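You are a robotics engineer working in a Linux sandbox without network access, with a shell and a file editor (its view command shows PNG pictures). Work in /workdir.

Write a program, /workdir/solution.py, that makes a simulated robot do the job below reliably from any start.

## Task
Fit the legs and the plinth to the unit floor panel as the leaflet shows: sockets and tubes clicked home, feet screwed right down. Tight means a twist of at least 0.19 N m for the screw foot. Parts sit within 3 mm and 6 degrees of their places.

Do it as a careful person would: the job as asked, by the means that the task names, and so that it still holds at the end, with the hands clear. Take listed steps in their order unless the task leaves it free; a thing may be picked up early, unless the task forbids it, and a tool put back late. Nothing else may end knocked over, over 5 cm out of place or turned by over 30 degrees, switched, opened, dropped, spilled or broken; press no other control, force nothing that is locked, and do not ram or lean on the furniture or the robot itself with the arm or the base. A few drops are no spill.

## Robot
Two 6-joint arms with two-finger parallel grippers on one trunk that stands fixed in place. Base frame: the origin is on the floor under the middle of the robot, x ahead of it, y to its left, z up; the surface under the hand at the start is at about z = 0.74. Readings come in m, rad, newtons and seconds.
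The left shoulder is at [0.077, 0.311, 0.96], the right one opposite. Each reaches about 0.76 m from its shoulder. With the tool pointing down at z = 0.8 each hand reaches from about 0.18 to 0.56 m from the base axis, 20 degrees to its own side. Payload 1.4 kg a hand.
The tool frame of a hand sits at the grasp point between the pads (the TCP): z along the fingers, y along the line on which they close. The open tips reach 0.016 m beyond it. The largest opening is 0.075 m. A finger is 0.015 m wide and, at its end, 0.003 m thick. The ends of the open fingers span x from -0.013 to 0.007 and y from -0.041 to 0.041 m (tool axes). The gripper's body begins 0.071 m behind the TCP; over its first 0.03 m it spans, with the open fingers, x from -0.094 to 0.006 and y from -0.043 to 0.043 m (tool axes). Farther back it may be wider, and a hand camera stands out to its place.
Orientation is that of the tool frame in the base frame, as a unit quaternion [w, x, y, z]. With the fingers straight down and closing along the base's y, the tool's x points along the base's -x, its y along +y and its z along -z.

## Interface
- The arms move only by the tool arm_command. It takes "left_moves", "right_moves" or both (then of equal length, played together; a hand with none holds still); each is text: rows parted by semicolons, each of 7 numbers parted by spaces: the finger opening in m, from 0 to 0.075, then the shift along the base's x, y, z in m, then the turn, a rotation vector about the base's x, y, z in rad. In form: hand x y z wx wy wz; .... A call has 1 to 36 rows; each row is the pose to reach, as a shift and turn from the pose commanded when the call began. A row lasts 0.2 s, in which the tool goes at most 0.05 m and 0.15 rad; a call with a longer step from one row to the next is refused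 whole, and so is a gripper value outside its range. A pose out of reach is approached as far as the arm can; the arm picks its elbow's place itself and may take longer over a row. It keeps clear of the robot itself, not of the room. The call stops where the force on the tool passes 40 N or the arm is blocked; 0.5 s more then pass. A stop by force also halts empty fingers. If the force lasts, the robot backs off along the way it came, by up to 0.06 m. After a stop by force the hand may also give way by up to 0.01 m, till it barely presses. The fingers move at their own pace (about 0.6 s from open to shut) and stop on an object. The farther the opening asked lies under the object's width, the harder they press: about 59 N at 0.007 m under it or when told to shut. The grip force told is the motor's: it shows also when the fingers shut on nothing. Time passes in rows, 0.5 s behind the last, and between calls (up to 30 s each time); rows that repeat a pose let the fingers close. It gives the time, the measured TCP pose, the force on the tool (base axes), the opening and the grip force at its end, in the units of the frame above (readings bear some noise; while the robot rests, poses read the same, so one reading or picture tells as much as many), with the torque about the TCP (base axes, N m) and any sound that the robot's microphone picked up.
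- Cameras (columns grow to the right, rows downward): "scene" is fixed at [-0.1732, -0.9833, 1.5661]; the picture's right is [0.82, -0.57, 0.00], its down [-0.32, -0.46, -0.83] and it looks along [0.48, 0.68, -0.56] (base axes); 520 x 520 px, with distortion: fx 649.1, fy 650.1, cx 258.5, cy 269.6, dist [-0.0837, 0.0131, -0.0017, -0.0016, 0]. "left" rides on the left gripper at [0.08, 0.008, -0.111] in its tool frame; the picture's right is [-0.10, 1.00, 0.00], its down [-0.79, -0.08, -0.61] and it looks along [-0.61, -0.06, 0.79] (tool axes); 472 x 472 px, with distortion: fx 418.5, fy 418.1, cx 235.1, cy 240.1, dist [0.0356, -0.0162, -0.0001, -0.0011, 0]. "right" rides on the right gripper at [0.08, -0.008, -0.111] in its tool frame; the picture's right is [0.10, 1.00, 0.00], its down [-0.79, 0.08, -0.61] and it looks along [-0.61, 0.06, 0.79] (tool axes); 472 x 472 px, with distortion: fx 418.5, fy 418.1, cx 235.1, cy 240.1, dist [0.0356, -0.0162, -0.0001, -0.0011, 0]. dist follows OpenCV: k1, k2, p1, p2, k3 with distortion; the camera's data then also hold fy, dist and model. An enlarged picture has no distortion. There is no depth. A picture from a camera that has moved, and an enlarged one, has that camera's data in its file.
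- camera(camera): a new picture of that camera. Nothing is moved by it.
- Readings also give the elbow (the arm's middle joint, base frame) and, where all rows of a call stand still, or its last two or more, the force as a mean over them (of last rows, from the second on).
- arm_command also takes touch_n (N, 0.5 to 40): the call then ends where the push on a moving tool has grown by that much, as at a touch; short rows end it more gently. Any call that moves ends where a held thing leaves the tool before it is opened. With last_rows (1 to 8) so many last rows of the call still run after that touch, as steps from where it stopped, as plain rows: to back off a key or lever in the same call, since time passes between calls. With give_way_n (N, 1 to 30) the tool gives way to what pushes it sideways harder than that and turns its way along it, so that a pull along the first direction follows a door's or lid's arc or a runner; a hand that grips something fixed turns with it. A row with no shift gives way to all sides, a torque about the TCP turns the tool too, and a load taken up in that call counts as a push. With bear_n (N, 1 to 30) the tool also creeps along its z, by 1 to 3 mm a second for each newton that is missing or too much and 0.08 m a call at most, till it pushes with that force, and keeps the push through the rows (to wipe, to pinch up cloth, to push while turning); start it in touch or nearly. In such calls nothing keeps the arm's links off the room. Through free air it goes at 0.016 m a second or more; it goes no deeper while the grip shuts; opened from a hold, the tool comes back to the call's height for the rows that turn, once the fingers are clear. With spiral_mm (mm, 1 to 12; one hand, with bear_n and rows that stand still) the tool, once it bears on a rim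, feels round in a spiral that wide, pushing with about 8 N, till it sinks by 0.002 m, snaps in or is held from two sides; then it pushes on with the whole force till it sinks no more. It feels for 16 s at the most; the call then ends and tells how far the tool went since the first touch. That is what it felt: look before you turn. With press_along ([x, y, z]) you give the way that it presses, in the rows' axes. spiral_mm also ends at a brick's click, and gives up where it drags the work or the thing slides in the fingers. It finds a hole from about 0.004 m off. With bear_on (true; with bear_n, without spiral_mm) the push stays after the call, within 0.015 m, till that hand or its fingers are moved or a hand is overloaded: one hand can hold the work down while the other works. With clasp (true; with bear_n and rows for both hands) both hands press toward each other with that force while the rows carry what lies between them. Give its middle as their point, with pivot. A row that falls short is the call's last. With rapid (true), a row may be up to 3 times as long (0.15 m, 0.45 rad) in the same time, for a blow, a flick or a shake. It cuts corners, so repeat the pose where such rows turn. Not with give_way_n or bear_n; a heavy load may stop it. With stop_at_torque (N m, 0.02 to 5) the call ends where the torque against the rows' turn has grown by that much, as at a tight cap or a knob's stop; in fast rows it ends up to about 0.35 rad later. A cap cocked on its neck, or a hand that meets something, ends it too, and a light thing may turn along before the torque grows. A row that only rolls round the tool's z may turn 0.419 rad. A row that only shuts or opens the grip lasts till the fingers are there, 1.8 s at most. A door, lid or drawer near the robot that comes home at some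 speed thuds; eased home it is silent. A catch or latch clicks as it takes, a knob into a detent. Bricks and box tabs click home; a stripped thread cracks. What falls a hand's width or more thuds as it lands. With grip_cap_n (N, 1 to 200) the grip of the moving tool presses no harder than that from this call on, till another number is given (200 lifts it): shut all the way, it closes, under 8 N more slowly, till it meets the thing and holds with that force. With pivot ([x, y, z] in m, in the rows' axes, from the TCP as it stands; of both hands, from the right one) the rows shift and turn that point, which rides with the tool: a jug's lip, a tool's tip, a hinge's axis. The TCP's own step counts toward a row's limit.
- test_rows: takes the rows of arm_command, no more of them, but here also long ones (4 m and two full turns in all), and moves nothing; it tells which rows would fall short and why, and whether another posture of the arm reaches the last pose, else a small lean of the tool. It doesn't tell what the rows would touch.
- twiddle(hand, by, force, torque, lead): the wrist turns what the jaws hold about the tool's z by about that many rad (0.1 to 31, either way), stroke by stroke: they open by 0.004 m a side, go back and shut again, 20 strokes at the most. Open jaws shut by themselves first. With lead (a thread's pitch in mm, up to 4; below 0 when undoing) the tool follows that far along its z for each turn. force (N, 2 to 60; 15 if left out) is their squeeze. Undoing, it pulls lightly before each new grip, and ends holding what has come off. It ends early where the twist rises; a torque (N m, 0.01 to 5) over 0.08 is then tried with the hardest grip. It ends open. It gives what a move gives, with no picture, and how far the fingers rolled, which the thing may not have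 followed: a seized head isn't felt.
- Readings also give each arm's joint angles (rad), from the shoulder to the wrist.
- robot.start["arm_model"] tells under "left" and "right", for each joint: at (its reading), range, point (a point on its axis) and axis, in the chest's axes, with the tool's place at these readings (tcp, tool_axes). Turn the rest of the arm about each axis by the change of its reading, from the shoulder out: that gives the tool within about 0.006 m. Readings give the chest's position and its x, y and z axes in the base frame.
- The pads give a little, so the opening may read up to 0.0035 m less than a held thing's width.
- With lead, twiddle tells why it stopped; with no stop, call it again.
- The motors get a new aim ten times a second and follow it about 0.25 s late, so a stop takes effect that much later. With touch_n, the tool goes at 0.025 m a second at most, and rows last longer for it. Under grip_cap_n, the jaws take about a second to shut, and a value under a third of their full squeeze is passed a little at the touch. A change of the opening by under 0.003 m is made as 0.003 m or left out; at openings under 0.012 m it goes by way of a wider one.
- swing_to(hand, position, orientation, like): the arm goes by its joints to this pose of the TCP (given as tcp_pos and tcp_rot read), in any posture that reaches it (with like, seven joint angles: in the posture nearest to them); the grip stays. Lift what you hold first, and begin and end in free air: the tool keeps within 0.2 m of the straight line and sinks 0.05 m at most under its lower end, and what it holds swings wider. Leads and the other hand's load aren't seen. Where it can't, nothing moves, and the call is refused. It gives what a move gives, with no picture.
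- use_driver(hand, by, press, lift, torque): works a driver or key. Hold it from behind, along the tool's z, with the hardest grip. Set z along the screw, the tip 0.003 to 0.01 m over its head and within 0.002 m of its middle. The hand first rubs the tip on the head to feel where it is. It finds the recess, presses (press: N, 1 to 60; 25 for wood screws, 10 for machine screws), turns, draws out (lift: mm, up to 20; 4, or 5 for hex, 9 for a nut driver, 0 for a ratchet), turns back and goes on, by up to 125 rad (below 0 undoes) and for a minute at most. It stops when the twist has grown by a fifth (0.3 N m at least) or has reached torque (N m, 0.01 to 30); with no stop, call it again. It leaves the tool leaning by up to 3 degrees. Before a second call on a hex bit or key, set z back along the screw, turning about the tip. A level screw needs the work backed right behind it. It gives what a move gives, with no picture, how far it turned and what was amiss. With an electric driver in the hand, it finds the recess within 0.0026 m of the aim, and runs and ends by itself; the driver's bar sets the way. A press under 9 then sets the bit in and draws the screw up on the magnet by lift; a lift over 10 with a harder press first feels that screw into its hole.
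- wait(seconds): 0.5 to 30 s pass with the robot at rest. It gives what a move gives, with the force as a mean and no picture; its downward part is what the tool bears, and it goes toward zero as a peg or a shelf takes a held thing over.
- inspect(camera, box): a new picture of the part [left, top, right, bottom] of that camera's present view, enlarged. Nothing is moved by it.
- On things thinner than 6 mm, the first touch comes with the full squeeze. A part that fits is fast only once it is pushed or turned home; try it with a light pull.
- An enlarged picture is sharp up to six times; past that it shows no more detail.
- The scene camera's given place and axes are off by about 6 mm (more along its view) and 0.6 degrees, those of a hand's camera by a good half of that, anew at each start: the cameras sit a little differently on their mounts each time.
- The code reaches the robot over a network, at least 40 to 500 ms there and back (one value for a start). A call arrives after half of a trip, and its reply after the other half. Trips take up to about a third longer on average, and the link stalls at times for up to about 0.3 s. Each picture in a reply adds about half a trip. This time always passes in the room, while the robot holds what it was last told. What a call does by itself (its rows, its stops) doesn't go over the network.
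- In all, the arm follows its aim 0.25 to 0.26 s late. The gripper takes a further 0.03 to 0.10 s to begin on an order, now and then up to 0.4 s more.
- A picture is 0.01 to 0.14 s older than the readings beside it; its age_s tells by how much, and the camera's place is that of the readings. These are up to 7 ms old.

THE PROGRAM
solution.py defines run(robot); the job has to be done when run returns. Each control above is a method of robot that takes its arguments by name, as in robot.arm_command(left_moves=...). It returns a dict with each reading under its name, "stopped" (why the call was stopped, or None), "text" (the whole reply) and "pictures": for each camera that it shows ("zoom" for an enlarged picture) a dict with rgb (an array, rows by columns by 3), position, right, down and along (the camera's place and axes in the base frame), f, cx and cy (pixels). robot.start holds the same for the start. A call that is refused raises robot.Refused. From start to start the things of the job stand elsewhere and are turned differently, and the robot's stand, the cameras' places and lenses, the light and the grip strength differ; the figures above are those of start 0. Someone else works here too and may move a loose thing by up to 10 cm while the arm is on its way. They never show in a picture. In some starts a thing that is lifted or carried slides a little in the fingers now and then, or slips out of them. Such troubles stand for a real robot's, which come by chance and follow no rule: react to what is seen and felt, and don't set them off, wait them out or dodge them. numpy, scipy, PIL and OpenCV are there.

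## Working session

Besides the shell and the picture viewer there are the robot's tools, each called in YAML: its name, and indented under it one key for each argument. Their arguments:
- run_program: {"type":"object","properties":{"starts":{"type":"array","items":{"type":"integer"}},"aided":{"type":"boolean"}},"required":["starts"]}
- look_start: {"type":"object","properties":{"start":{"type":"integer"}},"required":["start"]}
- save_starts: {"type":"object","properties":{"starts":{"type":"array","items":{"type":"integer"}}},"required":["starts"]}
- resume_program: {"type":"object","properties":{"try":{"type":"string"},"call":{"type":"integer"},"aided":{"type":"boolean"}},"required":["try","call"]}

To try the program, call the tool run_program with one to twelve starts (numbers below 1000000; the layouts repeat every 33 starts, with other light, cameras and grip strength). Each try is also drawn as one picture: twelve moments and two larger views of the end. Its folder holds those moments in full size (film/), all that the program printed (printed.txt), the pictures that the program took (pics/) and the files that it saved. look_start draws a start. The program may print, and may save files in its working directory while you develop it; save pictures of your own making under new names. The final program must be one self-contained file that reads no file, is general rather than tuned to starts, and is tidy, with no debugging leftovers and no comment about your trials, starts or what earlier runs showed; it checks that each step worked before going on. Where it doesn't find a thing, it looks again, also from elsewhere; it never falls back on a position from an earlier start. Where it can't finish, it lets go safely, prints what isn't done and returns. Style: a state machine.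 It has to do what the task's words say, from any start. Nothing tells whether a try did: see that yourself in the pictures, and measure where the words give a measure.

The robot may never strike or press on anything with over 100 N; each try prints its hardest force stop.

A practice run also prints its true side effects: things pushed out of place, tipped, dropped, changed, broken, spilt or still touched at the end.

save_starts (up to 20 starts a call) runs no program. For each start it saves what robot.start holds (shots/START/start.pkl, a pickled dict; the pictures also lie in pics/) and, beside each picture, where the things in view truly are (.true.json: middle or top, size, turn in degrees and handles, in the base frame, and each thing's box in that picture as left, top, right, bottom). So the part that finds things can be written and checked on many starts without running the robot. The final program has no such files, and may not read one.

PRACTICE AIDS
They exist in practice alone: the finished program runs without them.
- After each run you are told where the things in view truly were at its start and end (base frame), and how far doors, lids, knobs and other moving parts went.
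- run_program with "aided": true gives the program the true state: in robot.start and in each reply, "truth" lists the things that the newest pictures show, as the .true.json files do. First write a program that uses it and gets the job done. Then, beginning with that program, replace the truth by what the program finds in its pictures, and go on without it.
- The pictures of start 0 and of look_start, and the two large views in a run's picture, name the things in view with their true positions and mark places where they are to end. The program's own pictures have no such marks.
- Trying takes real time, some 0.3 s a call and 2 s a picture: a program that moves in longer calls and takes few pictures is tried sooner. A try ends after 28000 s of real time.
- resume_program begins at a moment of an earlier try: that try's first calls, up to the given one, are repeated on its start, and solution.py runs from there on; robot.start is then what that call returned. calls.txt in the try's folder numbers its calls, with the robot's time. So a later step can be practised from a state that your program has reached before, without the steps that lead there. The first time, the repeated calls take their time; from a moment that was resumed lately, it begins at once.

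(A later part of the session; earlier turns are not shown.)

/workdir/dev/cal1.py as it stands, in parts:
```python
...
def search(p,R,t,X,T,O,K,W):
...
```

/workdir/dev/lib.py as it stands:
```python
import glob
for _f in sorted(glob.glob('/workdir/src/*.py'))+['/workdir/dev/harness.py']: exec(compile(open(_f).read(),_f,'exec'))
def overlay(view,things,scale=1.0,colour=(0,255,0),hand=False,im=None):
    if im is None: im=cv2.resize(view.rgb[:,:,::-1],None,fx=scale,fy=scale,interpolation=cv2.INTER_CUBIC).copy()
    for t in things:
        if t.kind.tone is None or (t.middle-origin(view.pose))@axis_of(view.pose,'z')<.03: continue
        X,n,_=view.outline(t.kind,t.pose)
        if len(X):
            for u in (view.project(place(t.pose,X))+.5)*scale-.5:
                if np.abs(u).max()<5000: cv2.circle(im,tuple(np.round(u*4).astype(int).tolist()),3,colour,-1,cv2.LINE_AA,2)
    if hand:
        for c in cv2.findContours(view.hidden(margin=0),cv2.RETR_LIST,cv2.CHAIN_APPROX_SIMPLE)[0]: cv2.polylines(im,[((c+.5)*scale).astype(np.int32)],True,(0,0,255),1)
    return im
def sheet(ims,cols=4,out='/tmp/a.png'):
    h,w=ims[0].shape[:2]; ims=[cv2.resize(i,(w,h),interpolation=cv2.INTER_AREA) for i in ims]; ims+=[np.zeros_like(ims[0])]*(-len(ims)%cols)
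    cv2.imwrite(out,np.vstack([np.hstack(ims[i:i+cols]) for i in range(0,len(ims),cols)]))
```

```bash
cd /workdir; sed -n 1,330p src/80_plinth.py
```

```text
# ---------------------------------------------------------------- hanging the plinth

PINS = np.array([(-0.105, -0.0095, 0.0263), (0.105, -0.0095, 0.0263)])
PIN_DEPTH = 0.0137
PLINTH_WEIGHT = 3.5
PINCH, ASKEW, TOO_ASKEW = 12, 38 * DEG, 47 * DEG
CLIP_LEEWAY = 36 * DEG
PLINTH_SKIN = np.column_stack(grid(np.linspace(-0.15, 0.15, 31), (0, 0.016), (0.003, 0.03, 0.06, 0.12)))
EYE = np.array([(0, 0.037, 0.016)])
LEG = Kind("leg", "black", SOCKET.pieces[1:] + [Drum(16, 40, 116), Drum(27.2, 115.3, 128.8, foot=(0.2, 0.2), crown=(7, 1.6))])


def sight_plinth(rig, view, start, pivot, held=False):
    """The Fit of the plinth from among starts around a pose. One that is held is also sought where it may have slid to."""
    shifts = np.column_stack(grid((0, -0.01, 0.01), (0, -0.004, 0.004, -0.008, 0.008), (0, -0.005, 0.005)))
    others = [leg for leg in rig.fitted() if norm(leg.middle - origin(view.pose)) < norm(pivot - origin(view.pose)) + 0.2]
    fits = [Fit([view], PLINTH, start @ shift(*by), [0.004] * 3 + [0.015] * 3, (8, 5, 3, 2), others, pivot) for by in shifts]
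    fit = max(fits, key=lambda fit: fit.matched - (norm(between(start, fit.pose)[:3]) / 0.004) ** 2)
    if held and fit.share < 0.55:
        slid = max((Fit([view], PLINTH, twisted(start @ shift(x, 0, z), np.r_[[0] * 5, turn], pivot), [0.006] * 3 + [0.04] * 3,
                        (20, 12, 8, 5, 3, 2), others, pivot)
                    for x, z, turn in zip(*grid((-0.01, 0, 0.01), np.arange(-0.048, 0.001, 0.012), (-0.08, 0, 0.08)))),
                   key=lambda fit: fit.matched)
        say("  slid?", (between(start, slid.pose) * 1e3).round(0), slid.matched, round(slid.share, 2), "near", fit.matched, round(fit.share, 2))  # dev
        fit = slid if slid.share > 0.55 and slid.matched > fit.matched + 20 else fit
    say("  board", view.arm.name, (between(start, fit.pose) * 1e3).round(0), fit.matched, round(fit.share, 2))  # dev
    keep("board" + view.arm.name[0], view, [Thing(PLINTH, fit.pose)])  # dev
    return fit


def sight_leg(rig, views, hole):
    """The Fit of the leg at that hole."""
    base, clip = rig.seat(SOCKET, hole), rig.fitted(CLIP, hole)[0]
    others = [part for part in rig.fitted() if part.seat[1] != hole and part.seat[1] > 1] + [clip]
    leg = best_fit(views, LEG, base, [0.003, 0.003, 0.002, 0.008, 0.008, 0], others, place(clip.pose, EYE)[0])
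    say("  leg", hole, (between(base, leg.pose) * 1e3).round(1), leg.matched, round(leg.share, 2))  # dev
    keep(f"leg{hole}", views[0], [Thing(LEG, leg.pose)])  # dev
    return leg


def peer_at_clip(rig, hole, facing=np.zeros(3)):
    """A close picture of the clip at that hole."""
    around = np.column_stack(grid((-0.012, 0.012), (0.03, 0.042), (0.005, 0.02, 0.035)))
    points = place(rig.seat(CLIP, hole), np.vstack([around, [(0, 0, 0.115), (0, -0.035, -0.02)]]))
    return rig.peer(points, (0.2, 0.3), facing)


def turn_of(rig, clip):
    return heading(inverse(rig.seat(*clip.seat)) @ clip.pose)


def eye_offsets(rig):
    """How far each clip's eye is off its place, along the panel's axes."""
    return np.array([place(spin("z", turn_of(rig, rig.fitted(CLIP, hole)[0])), EYE)[0] for hole in (0, 1)]) - EYE


def worst_turn(rig):
    """The turn of the clip that is farther off its place."""
    return max((turn_of(rig, clip) for clip in rig.fitted(CLIP)), key=abs)


def sight_clip(rig, clip):
    """Takes the clip's turn on its tube from a close look. What is unclear or unexpected is looked at from other sides too."""
    hole, facing, votes = clip.seat[1], np.zeros(3), np.zeros(60)
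    others = rig.fitted(TUBE) + rig.fitted(FOOT) + [Thing(BRACKETS, plinth.pose) for plinth in rig.loose(PLINTH)]
    for convincing in (60, 42, 30):
        view = peer_at_clip(rig, hole, facing)
        facing = axis_of(spin("z", 140 * DEG) @ view.pose, "z") * (1, 1, 0)
        views = [view, rig.look(view.arm, clip.middle, 0.11)]
        leg = sight_leg(rig, views, hole)
        if leg.share < 0.35:
            continue
        ring = leg.pose @ inverse(rig.seat(SOCKET, hole)) @ clip.pose
        fits = [Fit(views[1:], CLIP, ring @ spin("z", turn * DEG), [0.0005] * 3 + [0, 0, 0.05], (10, 6, 3, 2), others,
                    origin(ring)) for turn in range(0, 360, 6)]
        matched = np.array([fit.matched + 4 * (fit is fits[0]) for fit in fits])
        votes += matched - np.median(matched)
        turn = heading(inverse(ring) @ fits[np.argmax(votes)].pose)
        say("  clip", hole, round((turn_of(rig, clip) + turn) / DEG, 1), votes.max(), votes[0], np.median(matched))  # dev
        keep(f"clip{hole}", views[1], [Thing(CLIP, fits[np.argmax(votes)].pose)])  # dev
        if votes.max() > (12 if abs(turn) < 12 * DEG else convincing):
            clip.pose = clip.pose @ spin("z", turn)
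            verdict(rig, view.arm, clip)  # dev
            return
    if not votes.any():
        raise Setback("the legs are not where they were")


def blocks_clips(rig, plinth):
    """Whether the plinth stands where the eyes go as the clips are turned to their places."""
    eyes = [place(rig.seat(*clip.seat) @ spin("z", np.linspace(0, turn_of(rig, clip), 12)), EYE)[:, 0] for clip in rig.fitted(CLIP)]
    return room_around(np.vstack(eyes), 0.008, [Thing(BRACKETS, plinth.pose)]) < 0.004


def parking(rig):
    """A pose beside the plinth's seat, at which its pins are clear of the clips' way back."""
    return rig.seat(PLINTH, 0) @ shift(np.copysign(0.027, worst_turn(rig)))


def turn_clip(rig, clip):
    """Reaches down past the foot and turns the clip toward its place, as far as one grip allows. Returns the arm used."""
    rises, hole, turn = (LIFT, 0.06, 0.1), clip.seat[1], turn_of(rig, clip)
    for (tilt, opening), most in itertools.product(((59, 0.068), (56, 0.064), (54, 0.06)), np.array([70, 50, 35, 22, 12]) * DEG):
        grips = spin("z", np.arange(0, 360, 3) * DEG) @ across(0.017, [tilt], 0.042)[0] @ shift(z=-0.002)
        by = np.clip(-turn, -most, most)
        poses = clip.pose @ spin("z", np.linspace(0, by, 6))
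        checks = list(itertools.product(poses[[0, -1]], rises)) + [(pose, 0.0) for pose in poses[1:-1]]
        costs = np.array([sum(effort(arm, pose @ grips, rise, rig.obstacles(clip) + [Thing(CLIP, pose)], opening, spare=0.6)
                              for pose, rise in checks) for arm in rig.arms])
        if np.isfinite(costs).any():
            break
    else:
        raise Setback("the clip cannot be reached")
    hand, best = np.unravel_index(np.argmin(costs), costs.shape)
    arm, grip = rig.arms[hand], grips[best]
    say("  TURN CLIP", hole, arm.name, round(by / DEG), "of", round(turn / DEG), opening, tilt, round(costs.min()))  # dev
    arm.opening = opening
    rig.travel(arm, arm.solve(way_out(clip.pose @ grip, rises[-1])[1])[0])
    leg, top = sight_leg(rig, [rig.look(arm)], hole), shift(z=0.12)
    if leg.share > 0.35:
        rig.place_panel(moved(rig.panel.pose, origin(leg.pose @ top) - origin(rig.seat(SOCKET, hole) @ top)))
    reach_for(rig, arm, clip.pose @ grip)
    rig.set_jaws({arm: 0.0}, GENTLE)
    say("  shut", round(arm.width, 4), (between(clip.pose @ grip, arm.tool) * 1e3).round(1), arm.force)  # dev
    if abs(arm.width - 0.0415) < 0.004:
        clip.pose = clip.pose @ spin("z", swivel(rig, arm, clip, grip, 0.0, by, 4 * DEG)[0])
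    let_go(rig, arm, opening, rises[-1])
    return arm


def look_at_plinth(rig, plinth):
    """Takes the plinth's pose from a wide view."""
    points = place(plinth.pose, np.column_stack(grid(np.linspace(-0.16, 0.16, 7), (-0.02,), (0.01, 0.06, 0.13))))
    relocate(rig, rig.peer(points, (0.3, 0.42), axis_of(plinth.pose, "y")), plinth)


def pin_miss(rig, view, hole, plinth):
    """How far the pin at that hole is off its place, along the panel's axes, if the plinth stands on the panel; or None."""
    views = [view, rig.look(view.arm, place(rig.seat(PLINTH, 0), PINS * (1.1, 3, 2.4))[hole], 0.15)]
    leg = sight_leg(rig, views, hole)
    seat = leg.pose @ shift(*-HOLES[hole]) @ PLINTH_SEAT
    start = seat @ shift(*place(inverse(rig.seat(PLINTH, 0)), origin(plinth.pose)[None])[0] * (1, 1, 0))
    board = best_fit(views, PLINTH, start, [0.002, 0.002, 0, 0.006, 0.006, 0.006], rig.fitted(), place(start, PINS)[hole])
    miss = (place(inverse(seat) @ board.pose, PINS) - PINS)[hole]
    say("  pin", hole, view.arm.name, (miss * 1e3).round(1), (between(seat, board.pose)[3:] / DEG).round(1), board.matched, round(board.share, 2))  # dev
    keep(f"pin{hole}", views[1], [Thing(PLINTH, board.pose), Thing(LEG, leg.pose)])  # dev
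    verdict(rig, view.arm, Thing(PLINTH, rig.seat(PLINTH, 0)))  # dev
    return miss if leg.share > 0.28 and board.share > 0.45 else None


def sight_pin(rig, hole, plinth):
    """A close picture of the leg at that hole with the plinth's end behind it, and the pin's miss in it.

    What is unclear, or shows the pin beside its eye, is looked at from other places too.
    """
    points = np.array([(0.15, -0.003, z) for z in (0.01, 0.05, 0.09, 0.12)] + [(0.13, -0.003, 0.003), (0.12, -0.003, 0.12),
                      (0.105, -0.0465, 0.135), (0.105, -0.08, 0.005), (0.135, -0.0465, 0.005)]) * (2 * hole - 1, 1, 1)
    for aside in (0.0, 1.0, -0.5):
        facing = rig.panel.pose[:3, :3] @ (aside * (1 - 2 * hole), 1, 0)
        view = rig.peer(place(rig.seat(PLINTH, 0), points), (0.22, 0.34), facing)
        miss = pin_miss(rig, view, hole, plinth)
        if miss is not None and abs(miss[1]) < 0.0045:
            return view, miss
    raise Setback("the plinth is not at its seat", plinth.middle)


def pinch(skew, shallower=0.0):
    """For fingers askew on an end of the plinth: how far they reach past its corner, how much of its length lies
    between them, and their width."""
    overlap = 0.021 - 0.007 * skew - shallower
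    bite = (overlap + 0.016 * np.sin(skew)) / np.cos(skew)
    return overlap, bite, 0.016 * np.cos(skew) + bite * np.sin(skew)


def skew_of(grip):
    return np.arcsin(min(abs(grip[0, 1]), 0.9))


def grips_at_end(side):
    """Grips on one end of the plinth, by styles and skews, with their widths and drawbacks. Askew, a hand reaches farther."""
    heights, tilts = (column[:, None] for column in grid([0.07, 0.08, 0.09, 0.105, 0.118], np.arange(40, 90, 4) * DEG))
    skews = np.arange(0, 61, 5) * DEG + 0 * tilts
    overlap, bite, widths = pinch(skews)
    poses = (shift(side * (0.15 - bite / 2), 0.008, heights) @ spin("z", np.pi / 2 + side * (np.pi / 2 - skews))
             @ shift(overlap / 2) @ pointing(0, tilts) @ shift(0.011, 0, -0.0165))
    return poses, widths, 2.5 * skews ** 2 + 30 * np.maximum(heights - 0.105, 0)


def grips_on_top(places=(0,), drawback=2):
    places, turns, tilts = (column[:, None] for column in grid(places, [0, np.pi], np.arange(-20, 61, 5) * DEG))
    poses = shift(places, 0.008, 0.104) @ pointing(turns, tilts) @ shift(*-PAD)
    return poses, np.full(tilts.shape, 0.016), drawback + tilts ** 2 / 2


def blindness(arm, grips):
    """The share of the nearest pin and leg that lies outside the picture of a hand with these grips."""
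    points = np.array([(0.105, -0.0095, z) for z in (0.015, 0.03, 0.05)] + [(0.105, y, 0.05) for y in (-0.03, -0.05, -0.07)])
    seen = place(inverse(grips @ arm.mount), points * (-arm.side, 1, 1))
    return np.mean(np.any(np.abs(seen[..., :2]) > 0.54 * seen[..., 2:], -1), -1)


def easiest_hold(arm, family, start, way, end, things):
    """The cost of the easiest grip of a family, that grip at each pose of the way, and its width at the start.

    Where one skew does not suit both the start and the end, the hand swivels on the plinth as it goes.
    """
    poses, spans, drawbacks = family
    taking, leaving = (drawbacks + effort(arm, pose @ poses, 0.0, things + [Thing(PLINTH, pose)], spans + 0.014, 0, 0.6)
                       for pose in (start, end))
    swivels = np.abs(np.subtract.outer(*[np.arange(poses.shape[1])] * 2))
    costs = taking[:, :, None] + (leaving + 2 * blindness(arm, poses) * swivels.any())[:, None] + 0.3 * swivels + (swivels > 0)
    for best in np.argsort(costs, None)[:min(np.isfinite(costs).sum(), 200)]:
        style, first, last = np.unravel_index(best, costs.shape)
        grips = blend(poses[style, first], poses[style, last], np.linspace(0, 1, len(way)))
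        joints, room = arm.solve(way @ grips)
        if room.min() > 0.02 and clearance(arm, joints, things, spans[style, first]).min() > 0.002:
            return costs.flat[best], grips, spans[style, first]
    return np.inf, None, None


def plinth_room(poses, things):
    """How far the plinth keeps from the things at each pose."""
    return room_around(place(poses, np.vstack([PLINTH_SKIN, BRACKETS.corners[::4]])), 0, things)


def plinth_way(start, end, things):
    """Poses that lead from over one pose of the plinth to over another, as low as the things allow."""
    for height in (TABLE + 0.068, TABLE + 0.17):
        first, last = (moved(pose, (height - pose[2, 3]) * UP) for pose in (start, end))
        way = np.concatenate([first[None], glide(first, last, 0.02)])
        if plinth_room(way, [thing for thing in things if thing.kind is FOOT]).min() > 0.003:
            break
    return way


class Carry:
    """The easiest way for one of the teams of hands to bring the plinth from one pose to another, and the doing of it.

    Teams that are named slide it; otherwise it is lifted. grips: each hand's pose on the plinth.
    trim: by how much the hands are told to go beyond, so that they get there.
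    """

    def __init__(self, rig, start, end, final=False, teams=None):
        self.rig, self.goal, self.final, self.lifted, self.trim = rig, end, final, not teams, np.zeros(6)
        things = [thing for thing in rig.things if thing.kind is not PLINTH]
        self.way = end[None] if teams else plinth_way(start, end @ shift(y=0.012 * final), things)
        right, left = rig.arms
        options = [{arm: easiest_hold(arm, family, start, self.way, end, things) for arm, family in team.items()} for team in
                   teams or ({right: grips_at_end(1), left: grips_at_end(-1)}, {right: grips_on_top()}, {left: grips_on_top()})]
        costs = [sum(hold[0] for hold in option.values()) for option in options]
        self.cost, self.holds = min(costs), options[np.argmin(costs)]
        self.plinth, self.grips = None, {}

    @property
    def skew(self):
        """How askew the hands sit as they take the plinth."""
        return max(skew_of(grips[0]) for _, grips, _ in self.holds.values()) if self.cost < np.inf else 0.0

    @property
    def pose(self):
        """Where the hands have the plinth."""
        marks = 0.03 * np.vstack([np.eye(3), -np.eye(3)])
        own, now = (place(np.array(tools), marks).reshape(-1, 3)
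                    for tools in (list(self.grips.values()), [arm.tool for arm in self.grips]))
        pose = shift(*now.mean(0))
        pose[:3, :3] = Rotation.align_vectors(now - now.mean(0), own - own.mean(0))[0].as_matrix()
        return pose @ shift(*-own.mean(0))

    def know(self, pose):
        self.plinth.pose = pose
        self.grips = {arm: inverse(pose) @ arm.tool for arm in self.holds}

    def go(self, *poses, step=0.012, bearing=PLINTH_WEIGHT, shove=0.0, grips=None):
        """Takes the plinth straight from pose to pose, bearing so much of its weight, shoving it lengthwise and
        swivelling to other grips.

        So that it is not squeezed out, hands that sit askew press toward each other and shut only so far.
        """
        path = np.vstack([glide(start, end, step) for start, end in zip((self.pose,) + poses, poses)])
        path = np.array([twisted(pose, self.trim, origin(pose)) for pose in path])
        skews = {arm: max(skew_of(grip), skew_of(inverse(self.pose) @ arm.tool)) for arm, grip in (grips or self.grips).items()}
        before, self.grips = self.grips, grips or self.grips
        clasp = np.interp(max(skews.values()), (20 * DEG, 32 * DEG, ASKEW), (0, 2.2, 5)) * (len(self.grips) > 1)
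        for arm, grip in self.grips.items():
            if arm.load:
                arm.opening = pinch(skews[arm], 0.007)[2] * (skews[arm] > ASKEW)
            lengthwise = (shove - clasp * np.sign(grip[0, 3])) * axis_of(path[-1], "x")
            arm.push = np.r_[bearing / len(self.grips) * UP + lengthwise, 0, 0, 0]
        shares = np.linspace(0, 1, len(path) + 1)[1:]
        self.rig.move({arm: arm.solve(path @ blend(before[arm], grip, shares))[0] for arm, grip in self.grips.items()})
        self.plinth.pose = self.pose

    def settle(self, pose, within=0.0012):
        """Takes the plinth to the pose and nudges it until it is there."""
        self.go(pose, step=0.006)
        for _ in range(3):
            say("  settle", (between(pose, self.pose) * 1e3).round(1), [round(arm.width, 4) for arm in self.grips])  # dev
            if norm(place(pose, PINS) - place(self.pose, PINS)).max() < within:
                break
            self.trim = np.clip(self.trim + 0.7 * between(self.pose, pose), *np.outer((-1, 1), [0.03] * 3 + [0.1] * 3))
            self.go(pose)

    def grasp(self, plinth, squeeze):
        rig, self.plinth, tools = self.rig, plinth, {}
        for arm in rig.arms:
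            rig.park(arm)
        for arm, (_, grips, width) in self.holds.items():
            arm.opening, tool = min(width + 0.022, OPEN), plinth.pose @ grips[0]
            rig.travel(arm, arm.solve(way_out(tool, 0)[1])[0], alone=False)
            view = rig.look(arm)
            fit = sight_plinth(rig, view, plinth.pose, origin(tool))
            if fit.share < 0.4:
                raise Setback("the plinth is not where it was", plinth.middle)
            tools[arm] = moved(tool, origin(fit.pose @ grips[0]) - origin(tool))
        for arm, tool in tools.items():
            rig.slide(arm, way_out(tool, 0)[1], tool, step=0.008)
            arm.push = np.zeros(6)
            rig.settle(arm, tool, 0.002)
        rig.set_jaws({arm: width * (skew_of(grips[0]) > ASKEW) for arm, (_, grips, width) in self.holds.items()}, squeeze)
        say("  shut", [(round(arm.width, 4), round(float(self.holds[arm][2]), 4), (between(tools[arm], arm.tool) * 1e3).round(0)) for arm in tools])  # dev
        self.know(plinth.pose)
        if any(not max(0.012, self.holds[arm][2] - 0.012) < arm.width < self.holds[arm][2] + 0.01 for arm in tools):
            self.let_go()
            raise Setback("the plinth was missed", plinth.middle)
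        self.go(plinth.pose, bearing=0)
        say("  clasped", [(round(arm.width, 4), (between(tools[arm], arm.tool) * 1e3).round(0)) for arm in tools])  # dev
        for arm in tools:
            arm.load, arm.held_width = Thing(PLINTH, inverse(self.grips[arm])), 0.016

    def take(self, plinth):
```

```bash
cd /workdir; sed -n 330,560p src/80_plinth.py
```

```text
    def take(self, plinth):
        start = plinth.pose
        self.grasp(plinth, PINCH if len(self.holds) > 1 else FIRM)
        self.go(start)
        verdict(self.rig, self.rig.arms[0], Thing(PLINTH, self.pose))  # dev
        self.go(moved(start, 0.015 * UP), self.way[0], step=0.006)
        for k, pose in enumerate(self.way[1:]):
            self.go(pose, step=0.008, grips={arm: grips[k + 1] @ inverse(grips[k]) @ self.grips[arm]
                                             for arm, (_, grips, _) in self.holds.items()})
            say("  carried", [round(arm.width, 4) for arm in self.grips], (between(pose, self.pose) * 1e3).round(0))  # dev
            if len(self.grips) > 1 and (abs(self.pose[2, 3] - pose[2, 3]) > 0.007 or k == len(self.way) - 2):
                self.look()

    def slide(self, plinth):
        """Draws the plinth along, bearing it without lifting it, and leaves it upright wherever it has got to."""
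        start = plinth.pose
        self.grasp(plinth, PINCH)
        try:
            self.go(moved(start, 0.003 * UP), moved(self.goal, 0.003 * UP), step=0.003)
            say("  slid", [(round(arm.width, 4), round(float(arm.opening), 4), round(skew_of(inverse(self.pose) @ arm.tool) / DEG), round(skew_of(self.grips[arm]) / DEG)) for arm in self.grips], (between(self.goal, self.pose) * 1e3).round(0))  # dev
            self.look()
            self.go(moved(self.goal, 0.003 * UP), step=0.003)
        finally:
            rest = shift(*origin(self.pose)[:2], start[2, 3]) @ spin("z", heading(self.pose))
            self.go(moved(rest, -0.003 * UP), step=0.004, bearing=0)
            plinth.pose = rest
            self.let_go()

    def let_go(self):
        for arm in self.grips:
            arm.load, arm.push = None, np.zeros(6)
        self.rig.move({arm: arm.joints for arm in self.grips})
        self.rig.set_jaws({arm: min(max(arm.width, 0.016) + 0.016, OPEN) for arm in self.grips})
        for arm in self.grips:
            arm.push = None
            self.rig.slide(arm, way_out(arm.tool, 0)[1], step=0.008)

    def look(self):
        """Takes from a picture of each pin how the hands have the plinth. Returns the holes, views and Fits that showed it."""
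        rig, start, seen = self.rig, self.pose, []
        for hole in (0, 1):
            try:
                view = rig.look(rig.arms[1 - hole]) if len(self.grips) > 1 else peer_at_clip(rig, hole)
            except Setback:
                continue
            board = sight_plinth(rig, view, start, place(start, PINS)[hole], held=True)
            if board.share > 0.4:
                seen.append((hole, view, board))
        if seen:
            self.know(blend(seen[0][2].pose, seen[-1][2].pose, [0.5])[0])
        return seen

    def lower(self, rest):
        """Stands the plinth at a pose, by a way that keeps its pins over the clips, and lets go."""
        height = max(self.pose[2, 3], rest[2, 3] + PIN_DEPTH + HOVER)
        self.go(moved(self.pose, (height - self.pose[2, 3]) * UP), step=0.006)
        self.settle(moved(rest, (height - rest[2, 3]) * UP), 0.003)
        self.settle(moved(rest, 0.008 * UP), 0.002)
        self.go(moved(rest, -0.003 * UP), step=0.004, bearing=0)
        self.plinth.pose = moved(rest, (origin(self.pose) - origin(rest)) * (1, 1, 0))
        self.let_go()

    def sight(self):
        """Looks at both pins and legs. Returns the mouths of the eyes, as the hands' readings have them."""
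        rig, seen = self.rig, self.look()
        if not seen:
            raise Setback("the plinth has shifted in the fingers", self.plinth.middle)
        eyes = np.array([place(rig.fitted(CLIP, hole)[0].pose, EYE)[0] for hole in (0, 1)])
        slopes = self.goal[:3, :3] @ np.eye(5)[[(0, 1, 2), (0, 3, 4)],]
        normal, pull = np.diag(np.array([0.002] + [0.005] * 4) ** -2), np.zeros(5)
        for hole, view, board in seen:
            leg, ray = sight_leg(rig, [view], hole), unit(eyes[hole] - origin(view.pose))
            if leg.share > 0.35:
                miss = (place(leg.pose @ inverse(rig.seat(SOCKET, hole)), eyes) - eyes
                        - place(board.pose, PINS) + place(self.pose, PINS))[hole]
                weight = slopes[hole].T @ inverse(board.doubt + leg.doubt + np.eye(3) * 0.0004 ** 2 + np.outer(ray, ray) * 0.005 ** 2)
                normal, pull = normal + weight @ slopes[hole], pull + weight @ miss
        say("  eyes", (np.linalg.solve(normal, pull) * 1e3).round(1), (np.sqrt(np.diag(inverse(normal))) * 1e3).round(1), "pins off", (((place(self.pose, PINS) - eyes - slopes @ np.linalg.solve(normal, pull)) @ self.goal[:3, :3]) * 1e3).round(1).tolist())  # dev
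        verdict(rig, seen[0][1].arm, Thing(PLINTH, rig.seat(PLINTH, 0)))  # dev
        return eyes + slopes @ np.linalg.solve(normal, pull)

    def over(self, points, offsets):
        """The upright pose that has the pins at the points, each off by so much along the panel's axes."""
        first, second = points + np.array(offsets) @ self.goal[:3, :3].T
        along = unit(second - first)
        return (shift(*(first + second) / 2) @ spin("z", np.arctan2(along[1], along[0])) @ spin("y", -np.arcsin(along[2]))
                @ shift(*-PINS.mean(0)))

    def misses(self, eyes):
        """How far the pins' tips are off the mouths of the eyes, along the panel's axes."""
        return (place(self.pose, PINS) - eyes) @ self.goal[:3, :3]

    def swing(self, eyes, offsets, holes):
        """Turns the clips at these holes so that their eyes follow pins with these offsets, which are thereby used up."""
        before = eye_offsets(self.rig)
        for hole in holes:
            sine = np.clip((before[hole, 0] + offsets[hole, 0]) / EYE[0, 1], -0.8, 0.8)
            self.rig.fitted(CLIP, hole)[0].pose = self.rig.seat(CLIP, hole) @ spin("z", -np.arcsin(sine))
            offsets[hole, 0] = 0.0
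        eyes += (eye_offsets(self.rig) - before) @ self.goal[:3, :3].T

    def draw(self, pose):
        """Takes the plinth to the pose with a pin in its eye. It goes by steps, rising in each, so that no clip is weighed down."""
        start = self.pose
        count = int(abs((origin(pose) - origin(start)) @ self.goal[:3, 0]) / 0.005)
        if count:
            stops = [moved(pose, share * (origin(start) - origin(pose)) * (1, 1, 0)) for share in np.linspace(1, 0, count + 1)]
            self.go(*[moved(stop, rise * UP) for pair in zip(stops, stops[1:]) for stop, rise in zip(pair, (-0.002, 0.002))], step=0.002)

    def hang(self):
        """Dabs each pin on its eye until it sinks in. Returns the mouths of the eyes.

        The eye that is farther off its place comes first, and is then drawn along by its pin. The plinth draws near by
        steps, since its face would turn a clip that it brushed.
        """
        self.settle(moved(self.goal @ shift(y=0.012), (PIN_DEPTH + HOVER + 0.005) * UP), 0.003)
        eyes, offsets = self.sight(), np.zeros((2, 3))
        sunk, searches = np.zeros(2, bool), [Search(0.0018, 0.002) for _ in PINS]
        for attempt in range(10):
            lead = int(np.argmax(np.abs(eye_offsets(self.rig)[:, 0]) - sunk))
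            apart = ((eyes[1] - eyes[0]) @ self.goal[:3, 0] - norm(PINS[1] - PINS[0])) * (2 * lead - 1)
            both = abs(apart) < 0.003 and not sunk.any()
            offsets[lead, :2] = searches[lead].best() - (both * apart / 2, 0)
            offsets[1 - lead, 0] = offsets[lead, 0] + apart
            if not sunk.any():
                offsets[1 - lead, 1] = 0.0 if both else 0.004
            offsets[:, 2] = np.where(sunk, -0.008, 0.007)
            self.swing(eyes, offsets, np.flatnonzero(sunk))
            if sunk.any():
                self.draw(self.over(eyes, offsets + np.outer(~sunk, (0, 0.003, 0.002))))
            elif attempt % 2 == 0:
                self.settle(self.over(eyes, offsets + (0, 0.006, 0)), 0.003)
                eyes = self.sight()
            self.settle(self.over(eyes, offsets + np.outer(~sunk, (0, 0.003, 0))), 0.002)
            self.settle(self.over(eyes, offsets))
            offsets[:, 2] = np.where(sunk | both | (np.arange(2) == lead), -0.011, 0.003)
            self.go(self.over(eyes, offsets), step=0.004, bearing=PLINTH_WEIGHT * (1 - len(self.grips) / 4))
            misses = self.misses(eyes)
            sunk = (misses[:, 2] < -0.0055) & (offsets[:, 2] < 0) & (sunk | (norm(misses[:, :2]) < 0.008))
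            say("  peck", lead, (offsets[lead, :2] * 1e3).round(1), (misses * 1e3).round(1).tolist(), sunk, round(apart * 1e3, 1))  # dev
            if sunk.all():
                return eyes
            if not sunk[lead]:
                searches[lead].misses.append(misses[lead, :2])
            offsets = np.c_[misses[:, :2], np.where(sunk, -0.008, 0.007)]
            self.go(self.over(eyes, offsets), step=0.005)
        self.go(self.over(eyes, [(0, 0.003, HOVER)] * 2), step=0.005)
        raise Setback("the plinth's pins did not go in")

    def rock(self, pose):
        """Rocks the plinth on the panel, so that no pin stays jammed and no clip cocked."""
        for angle in (0.0, -0.05, 0.025, 0.0):
            self.go(pose @ spin("x", angle), step=0.004, bearing=0)

    def stand(self, eyes):
        """Centres the plinth by its pins, stands it on the panel and, if both pins are right in, lets go."""
        offsets = self.misses(eyes)
        offsets[:, 0] -= np.mean((0.8 * offsets + eye_offsets(self.rig))[:, 0])
        offsets[:, 2] = -0.011
        self.swing(eyes, offsets, (0, 1))
        truly(self, "dabbed")  # dev
        self.draw(self.over(eyes, offsets))
        self.go(self.over(eyes, offsets), step=0.002)
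        offsets[:, 2] = -PIN_DEPTH - 0.002
        self.rock(self.over(eyes, offsets))
        say("  stood", (self.misses(eyes) * 1e3).round(1).tolist())  # dev
        if self.misses(eyes)[:, 2].max() > -0.0105 and self.misses(self.sight())[:, 2].mean() > -0.0105:
            self.go(self.over(eyes, offsets * (1, 1, 0) + HOVER * UP), step=0.005)
            raise Setback("the plinth's pins have jammed")
        self.plinth.pose = self.goal
        self.let_go()
        truly(self, "free")  # dev


def plan_carry(rig, plinth, may_slide):
    """The first Carry toward the plinth's seat: straight there, to a rest between the legs for a new grip, or, where
    the hands would sit too askew to lift it, a little nearer along the table.

    While a clip is to be turned, the Carry leads out of its way.
    """
    final = abs(worst_turn(rig)) < CLIP_LEEWAY
    seat = rig.seat(PLINTH, 0) if final else parking(rig)
    direct, firsts = Carry(rig, plinth.pose, seat, final), []
    if direct.cost == np.inf:
        x, y, turns = grid((-0.03, 0.03), (-0.05, 0, 0.05), np.arange(-120, -59, 15) * DEG)
        rests = rig.panel.pose @ shift(x, y) @ spin("z", turns)
        firsts = [Carry(rig, plinth.pose, rest) for rest in rests[plinth_room(moved(rests, 0.005 * UP), rig.fitted()) > 0.007]]
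    elif may_slide and direct.skew > TOO_ASKEW:
        both = dict(zip(rig.arms, (grips_at_end(1), grips_at_end(-1))))
        firsts = [Carry(rig, plinth.pose, plinth.pose @ shift(*-0.042 * axis_of(spin("z", aside), "y")) @ spin("z", turn), teams=[both])
                  for aside, turn in zip(*grid(np.arange(-30, 31, 15) * DEG, np.array([-2, 0, 2]) * DEG))]
    ways = [(first.cost, first, Carry(rig, first.goal, seat, final)) for first in firsts if first.cost < np.inf]
    _, first, last = min(ways + [(30, direct, direct)], key=lambda way: way[0] + way[2].cost + 20 * max(way[2].skew - ASKEW, 0))
    if last.cost == np.inf:
        raise Setback("the plinth cannot be brought to its seat")
    return first


def set_straight(rig, plinth):
    """Slides the hung plinth lengthwise with one hand, while the other watches an end."""
    families = (grips_on_top((-0.05, 0, 0.05), 0), grips_at_end(1), grips_at_end(-1))
    carry = Carry(rig, plinth.pose, plinth.pose, teams=[{arm: grips} for arm in rig.arms for grips in families])
    if carry.cost == np.inf:
        raise Setback("the plinth cannot be reached")
    holder, = carry.holds
    say("  STRAIGHT", describe(carry))  # dev
    carry.grasp(plinth, PINCH)
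    try:
        hole = int(np.argmax(norm(place(plinth.pose, PINS) - (origin(holder.tool) + holder.base) / 2)))
        (view, miss), target = sight_pin(rig, hole, plinth), carry.pose
        for _ in range(10):
            if miss is None or abs(miss[0]) < 0.0008 or abs(miss[1]) > 0.005:
                break
            plinth.pose = rig.seat(PLINTH, 0) @ shift(*miss)
            target = target @ shift(-np.clip(0.7 * miss[0], -0.003, 0.003))
            carry.go(target, step=0.001, bearing=0, shove=-np.sign(miss[0]))
            miss = pin_miss(rig, rig.look(view.arm), hole, plinth)
    finally:
        carry.let_go()
    truly(carry, "nudged")  # dev
```

```bash
cd /workdir; python3 - <<'E'
import glob,re,numpy as np
for f in sorted(glob.glob('runs/060*/trace.txt')+glob.glob('runs/052*/trace.txt')+glob.glob('runs/056*/trace.txt')):
    L=open(f).read().split('\n'); cur=None; out=[]
    for l in L:
        if 'CARRY' in l: cur=[re.sub(r' (x\S+|blind\S+|cost \S+|z0\S+)','',l.split('CARRY')[1]).replace('right','R').replace('left','L'),[],0]; out.append(cur)
        m=re.search(r'settle \[([^\]]*)\]',l)
        if m and cur:
            v=np.array(m[1].split(),float); cur[1].append(abs(v[2])+0.105*abs(v[3]))
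        if cur and ' peck' in l: cur[2]+=1
    s=int(f.split('start')[1].split('/')[0])
    for c in out:
        if 'final' in c[0]: print(f[5:8],s,s%33,c[0],'n',len(c[1]),'med/max',np.round(np.percentile(c[1],[50,90]),1) if c[1] else '', 'pecks',c[2], [l.split('END')[1] for l in L if 'END' in l])
E
python3 dev/see.py 4 0 runs/060_start217/v_09{58,60,80,81,87,88}_board*.pkl 2>&1 | tail -1; cat dev/see.py | head -20
```

```text
052 103 4  R h0.087 t64 m20>20 | L h0.087 t64 m20>20 final n 13 med/max [1.8 3.7] pecks 2 [' [] 0 setbacks']
052 107 8  R h0.086 t68 m20>20 | L h0.087 t64 m20>20 final n 20 med/max [1.9 3.9] pecks 3 [' [] 0 setbacks']
052 110 11  R h0.067 t64 m25>25 | L h0.086 t68 m15>15 final n 14 med/max [1.8 4.1] pecks 2 [' [] 1 setbacks']
052 111 12  L h0.108 t40 m0>0 final n 0 med/max  pecks 0 [' [] 5 setbacks']
052 111 12  L h0.108 t40 m0>0 final n 0 med/max  pecks 0 [' [] 5 setbacks']
052 111 12  L h0.108 t40 m0>0 final n 10 med/max [1.1 3.2] pecks 1 [' [] 5 setbacks']
052 114 15  R h0.100 t72 m55>30 | L h0.110 t80 m45>30 final n 0 med/max  pecks 0 [' [] 3 setbacks']
052 114 15  R h0.085 t72 m50>20 | L h0.076 t68 m10>10 final n 0 med/max  pecks 0 [' [] 3 setbacks']
052 114 15  R h0.098 t76 m40>30 | L h0.076 t68 m10>10 final n 10 med/max [2.3 3.8] pecks 1 [' [] 3 setbacks']
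052 120 21  R h0.098 t76 m30>30 | L h0.090 t56 m10>10 final n 14 med/max [1.9 4.6] pecks 2 [' [] 5 setbacks']
052 123 24  R h0.077 t64 m15>15 | L h0.101 t68 m25>25 final n 12 med/max [2.  2.9] pecks 2 [' [] 2 setbacks']
052 126 27  L h0.110 t20 m0>0 final n 10 med/max [0.9 1.6] pecks 1 [' [] 1 setbacks']
052 128 29  R h0.087 t64 m20>20 | L h0.085 t72 m30>30 final n 22 med/max [2.2 3.8] pecks 3 [' [] 1 setbacks']
052 130 31  R h0.086 t68 m55>25 | L h0.086 t68 m40>25 final n 0 med/max  pecks 0 [" ['plinth 1'] 11 setbacks"]
056 130 31  R h0.086 t68 m50>25 | L h0.086 t68 m25>25 final n 2 med/max [3.2 5. ] pecks 0 []
056 147 15  R h0.098 t76 m35>30 | L h0.101 t68 m30>30 final n 1 med/max [2.2 2.2] pecks 0 []
056 163 31  R h0.100 t72 m55>25 | L h0.086 t68 m30>30 final n 3 med/max [11.9 13.2] pecks 0 []
056 31 31  R h0.100 t72 m40>30 | L h0.086 t68 m25>25 final n 1 med/max [2.6 2.6] pecks 0 []
056 36 3  R h0.100 t72 m35>35 | L h0.074 t44 m5>5 final n 2 med/max [1.9 2.6] pecks 0 []
056 64 31  R h0.100 t72 m45>30 | L h0.086 t68 m25>25 final n 1 med/max [0.7 0.7] pecks 0 []
056 69 3  R h0.069 t60 m35>25 | L h0.074 t44 m5>5 final n 2 med/max [2.3 3.2] pecks 0 []
056 97 31  R h0.100 t72 m55>30 | L h0.086 t68 m25>25 final n 1 med/max [10.8 10.8] pecks 0 []
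060 212 14  R h0.085 t72 m5>5 | L h0.085 t72 m30>30 final n 19 med/max [1.8 3.5] pecks 3 [' [] 1 setbacks']
060 213 15  R h0.098 t76 m35>35 | L h0.098 t76 m30>30 final n 12 med/max [3.1 5. ] pecks 1 [' [] 1 setbacks']
060 214 16  R h0.074 t44 m5>5 | L h0.076 t68 m35>25 final n 8 med/max [2.3 3.9] pecks 1 [' [] 0 setbacks']
060 215 17  R h0.070 t56 m20>20 | L h0.089 t60 m10>10 final n 10 med/max [2.6 4.1] pecks 1 [' [] 1 setbacks']
060 216 18  R h0.069 t60 m25>25 | L h0.069 t60 m5>5 final n 12 med/max [2.2 4. ] pecks 2 [' [] 1 setbacks']
060 217 19  R h0.100 t72 m40>30 | L h0.086 t68 m25>25 final n 18 med/max [10.3 18.3] pecks 1 [" ['plinth 1'] 10 setbacks"]
060 218 20  R h0.069 t60 m10>10 | L h0.070 t56 m20>20 final n 7 med/max [1.7 3.2] pecks 1 [' [] 0 setbacks']
060 219 21  R h0.098 t76 m30>30 | L h0.090 t56 m10>10 final n 12 med/max [2.6 7.3] pecks 1 [' [] 1 setbacks']
060 220 22  R h0.076 t68 m30>30 | L h0.070 t56 m10>10 final n 10 med/max [1.8 3.2] pecks 1 [' [] 1 setbacks']
060 220 22  R h0.076 t40 m5>5 | L h0.074 t44 m5>5 final n 9 med/max [1.3 4. ] pecks 1 [' [] 1 setbacks']
060 221 23  R h0.086 t68 m25>25 | L h0.077 t64 m15>15 final n 14 med/max [2.1 5.1] pecks 2 [' [] 1 setbacks']
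060 222 24  R h0.085 t72 m10>10 | L h0.085 t72 m20>20 final n 11 med/max [1.8 2.9] pecks 2 [' [] 0 setbacks']
060 229 31  R h0.086 t68 m50>25 | L h0.100 t72 m30>30 final n 6 med/max [22.5 34.2] pecks 0 [" ['plinth 1'] 10 setbacks"]
# see.py cols size files... : crops of kept views around the first thing
exec(open('/workdir/dev/lib.py').read())
cols=int(sys.argv[1]); size=float(sys.argv[2]); ims=[]
for f in sys.argv[3:]:
    v,things=undump(f); im=overlay(v,things,2,hand=True)
    if size:
        p=things[0].middle; c=v.project(p[None])[0]; h=size/2*v.focal/norm(p-origin(v.pose)); im=cv2.warpAffine(im,np.float32([[100/h,0,200-200*c[0]/h],[0,100/h,200-200*c[1]/h]]),(400,400))
    else: im=cv2.resize(im,(472,472),interpolation=cv2.INTER_AREA)
    cv2.putText(im,f.split('runs/')[-1][:-4],(2,14),0,.45,(0,0,255)); ims.append(im)
sheet(ims,cols)
```

```bash
cd /workdir; ls; wc -l src/*; cat dev/build.sh
```

```text
__pycache__
cache
dev
pics
runs
shots
solution.py
src
src_031
src_033
src_035
src_038
src_039
src_043
src_046
src_049
src_051
src_052
src_057
start0
    21 src/00_head.py
    93 src/10_geometry.py
   201 src/20_arm.py
    87 src/30_things.py
   290 src/40_vision.py
   198 src/45_finding.py
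   141 src/50_planner.py
   205 src/55_grips.py
   201 src/60_rig.py
    90 src/65_calibration.py
   175 src/70_handling.py
   189 src/72_fitting.py
    92 src/75_screwing.py
   549 src/80_plinth.py
   240 src/90_job.py
  2772 total
#!/bin/bash
# usage: build.sh final | build.sh [experiment.py ...]   (env CK=checkpoint, STOP=python expr)
cd /workdir
if [ "$1" = final ]; then python3 - <<'P'
import glob
t='\n\n'.join(open(f).read() for f in sorted(glob.glob('src/*.py')))
open('solution.py','w').write(''.join(l for l in t.splitlines(True) if not l.rstrip().endswith('# dev')))
P
else (for f in src/*.py; do cat $f; echo; done; cat dev/harness.py; echo "CK='$CK'; STOP='''${STOP:-False}'''; KEEP=${KEEP:-True}"; for f in "$@"; do cat dev/$f; done) > solution.py; fi
python3 -m py_compile solution.py
```

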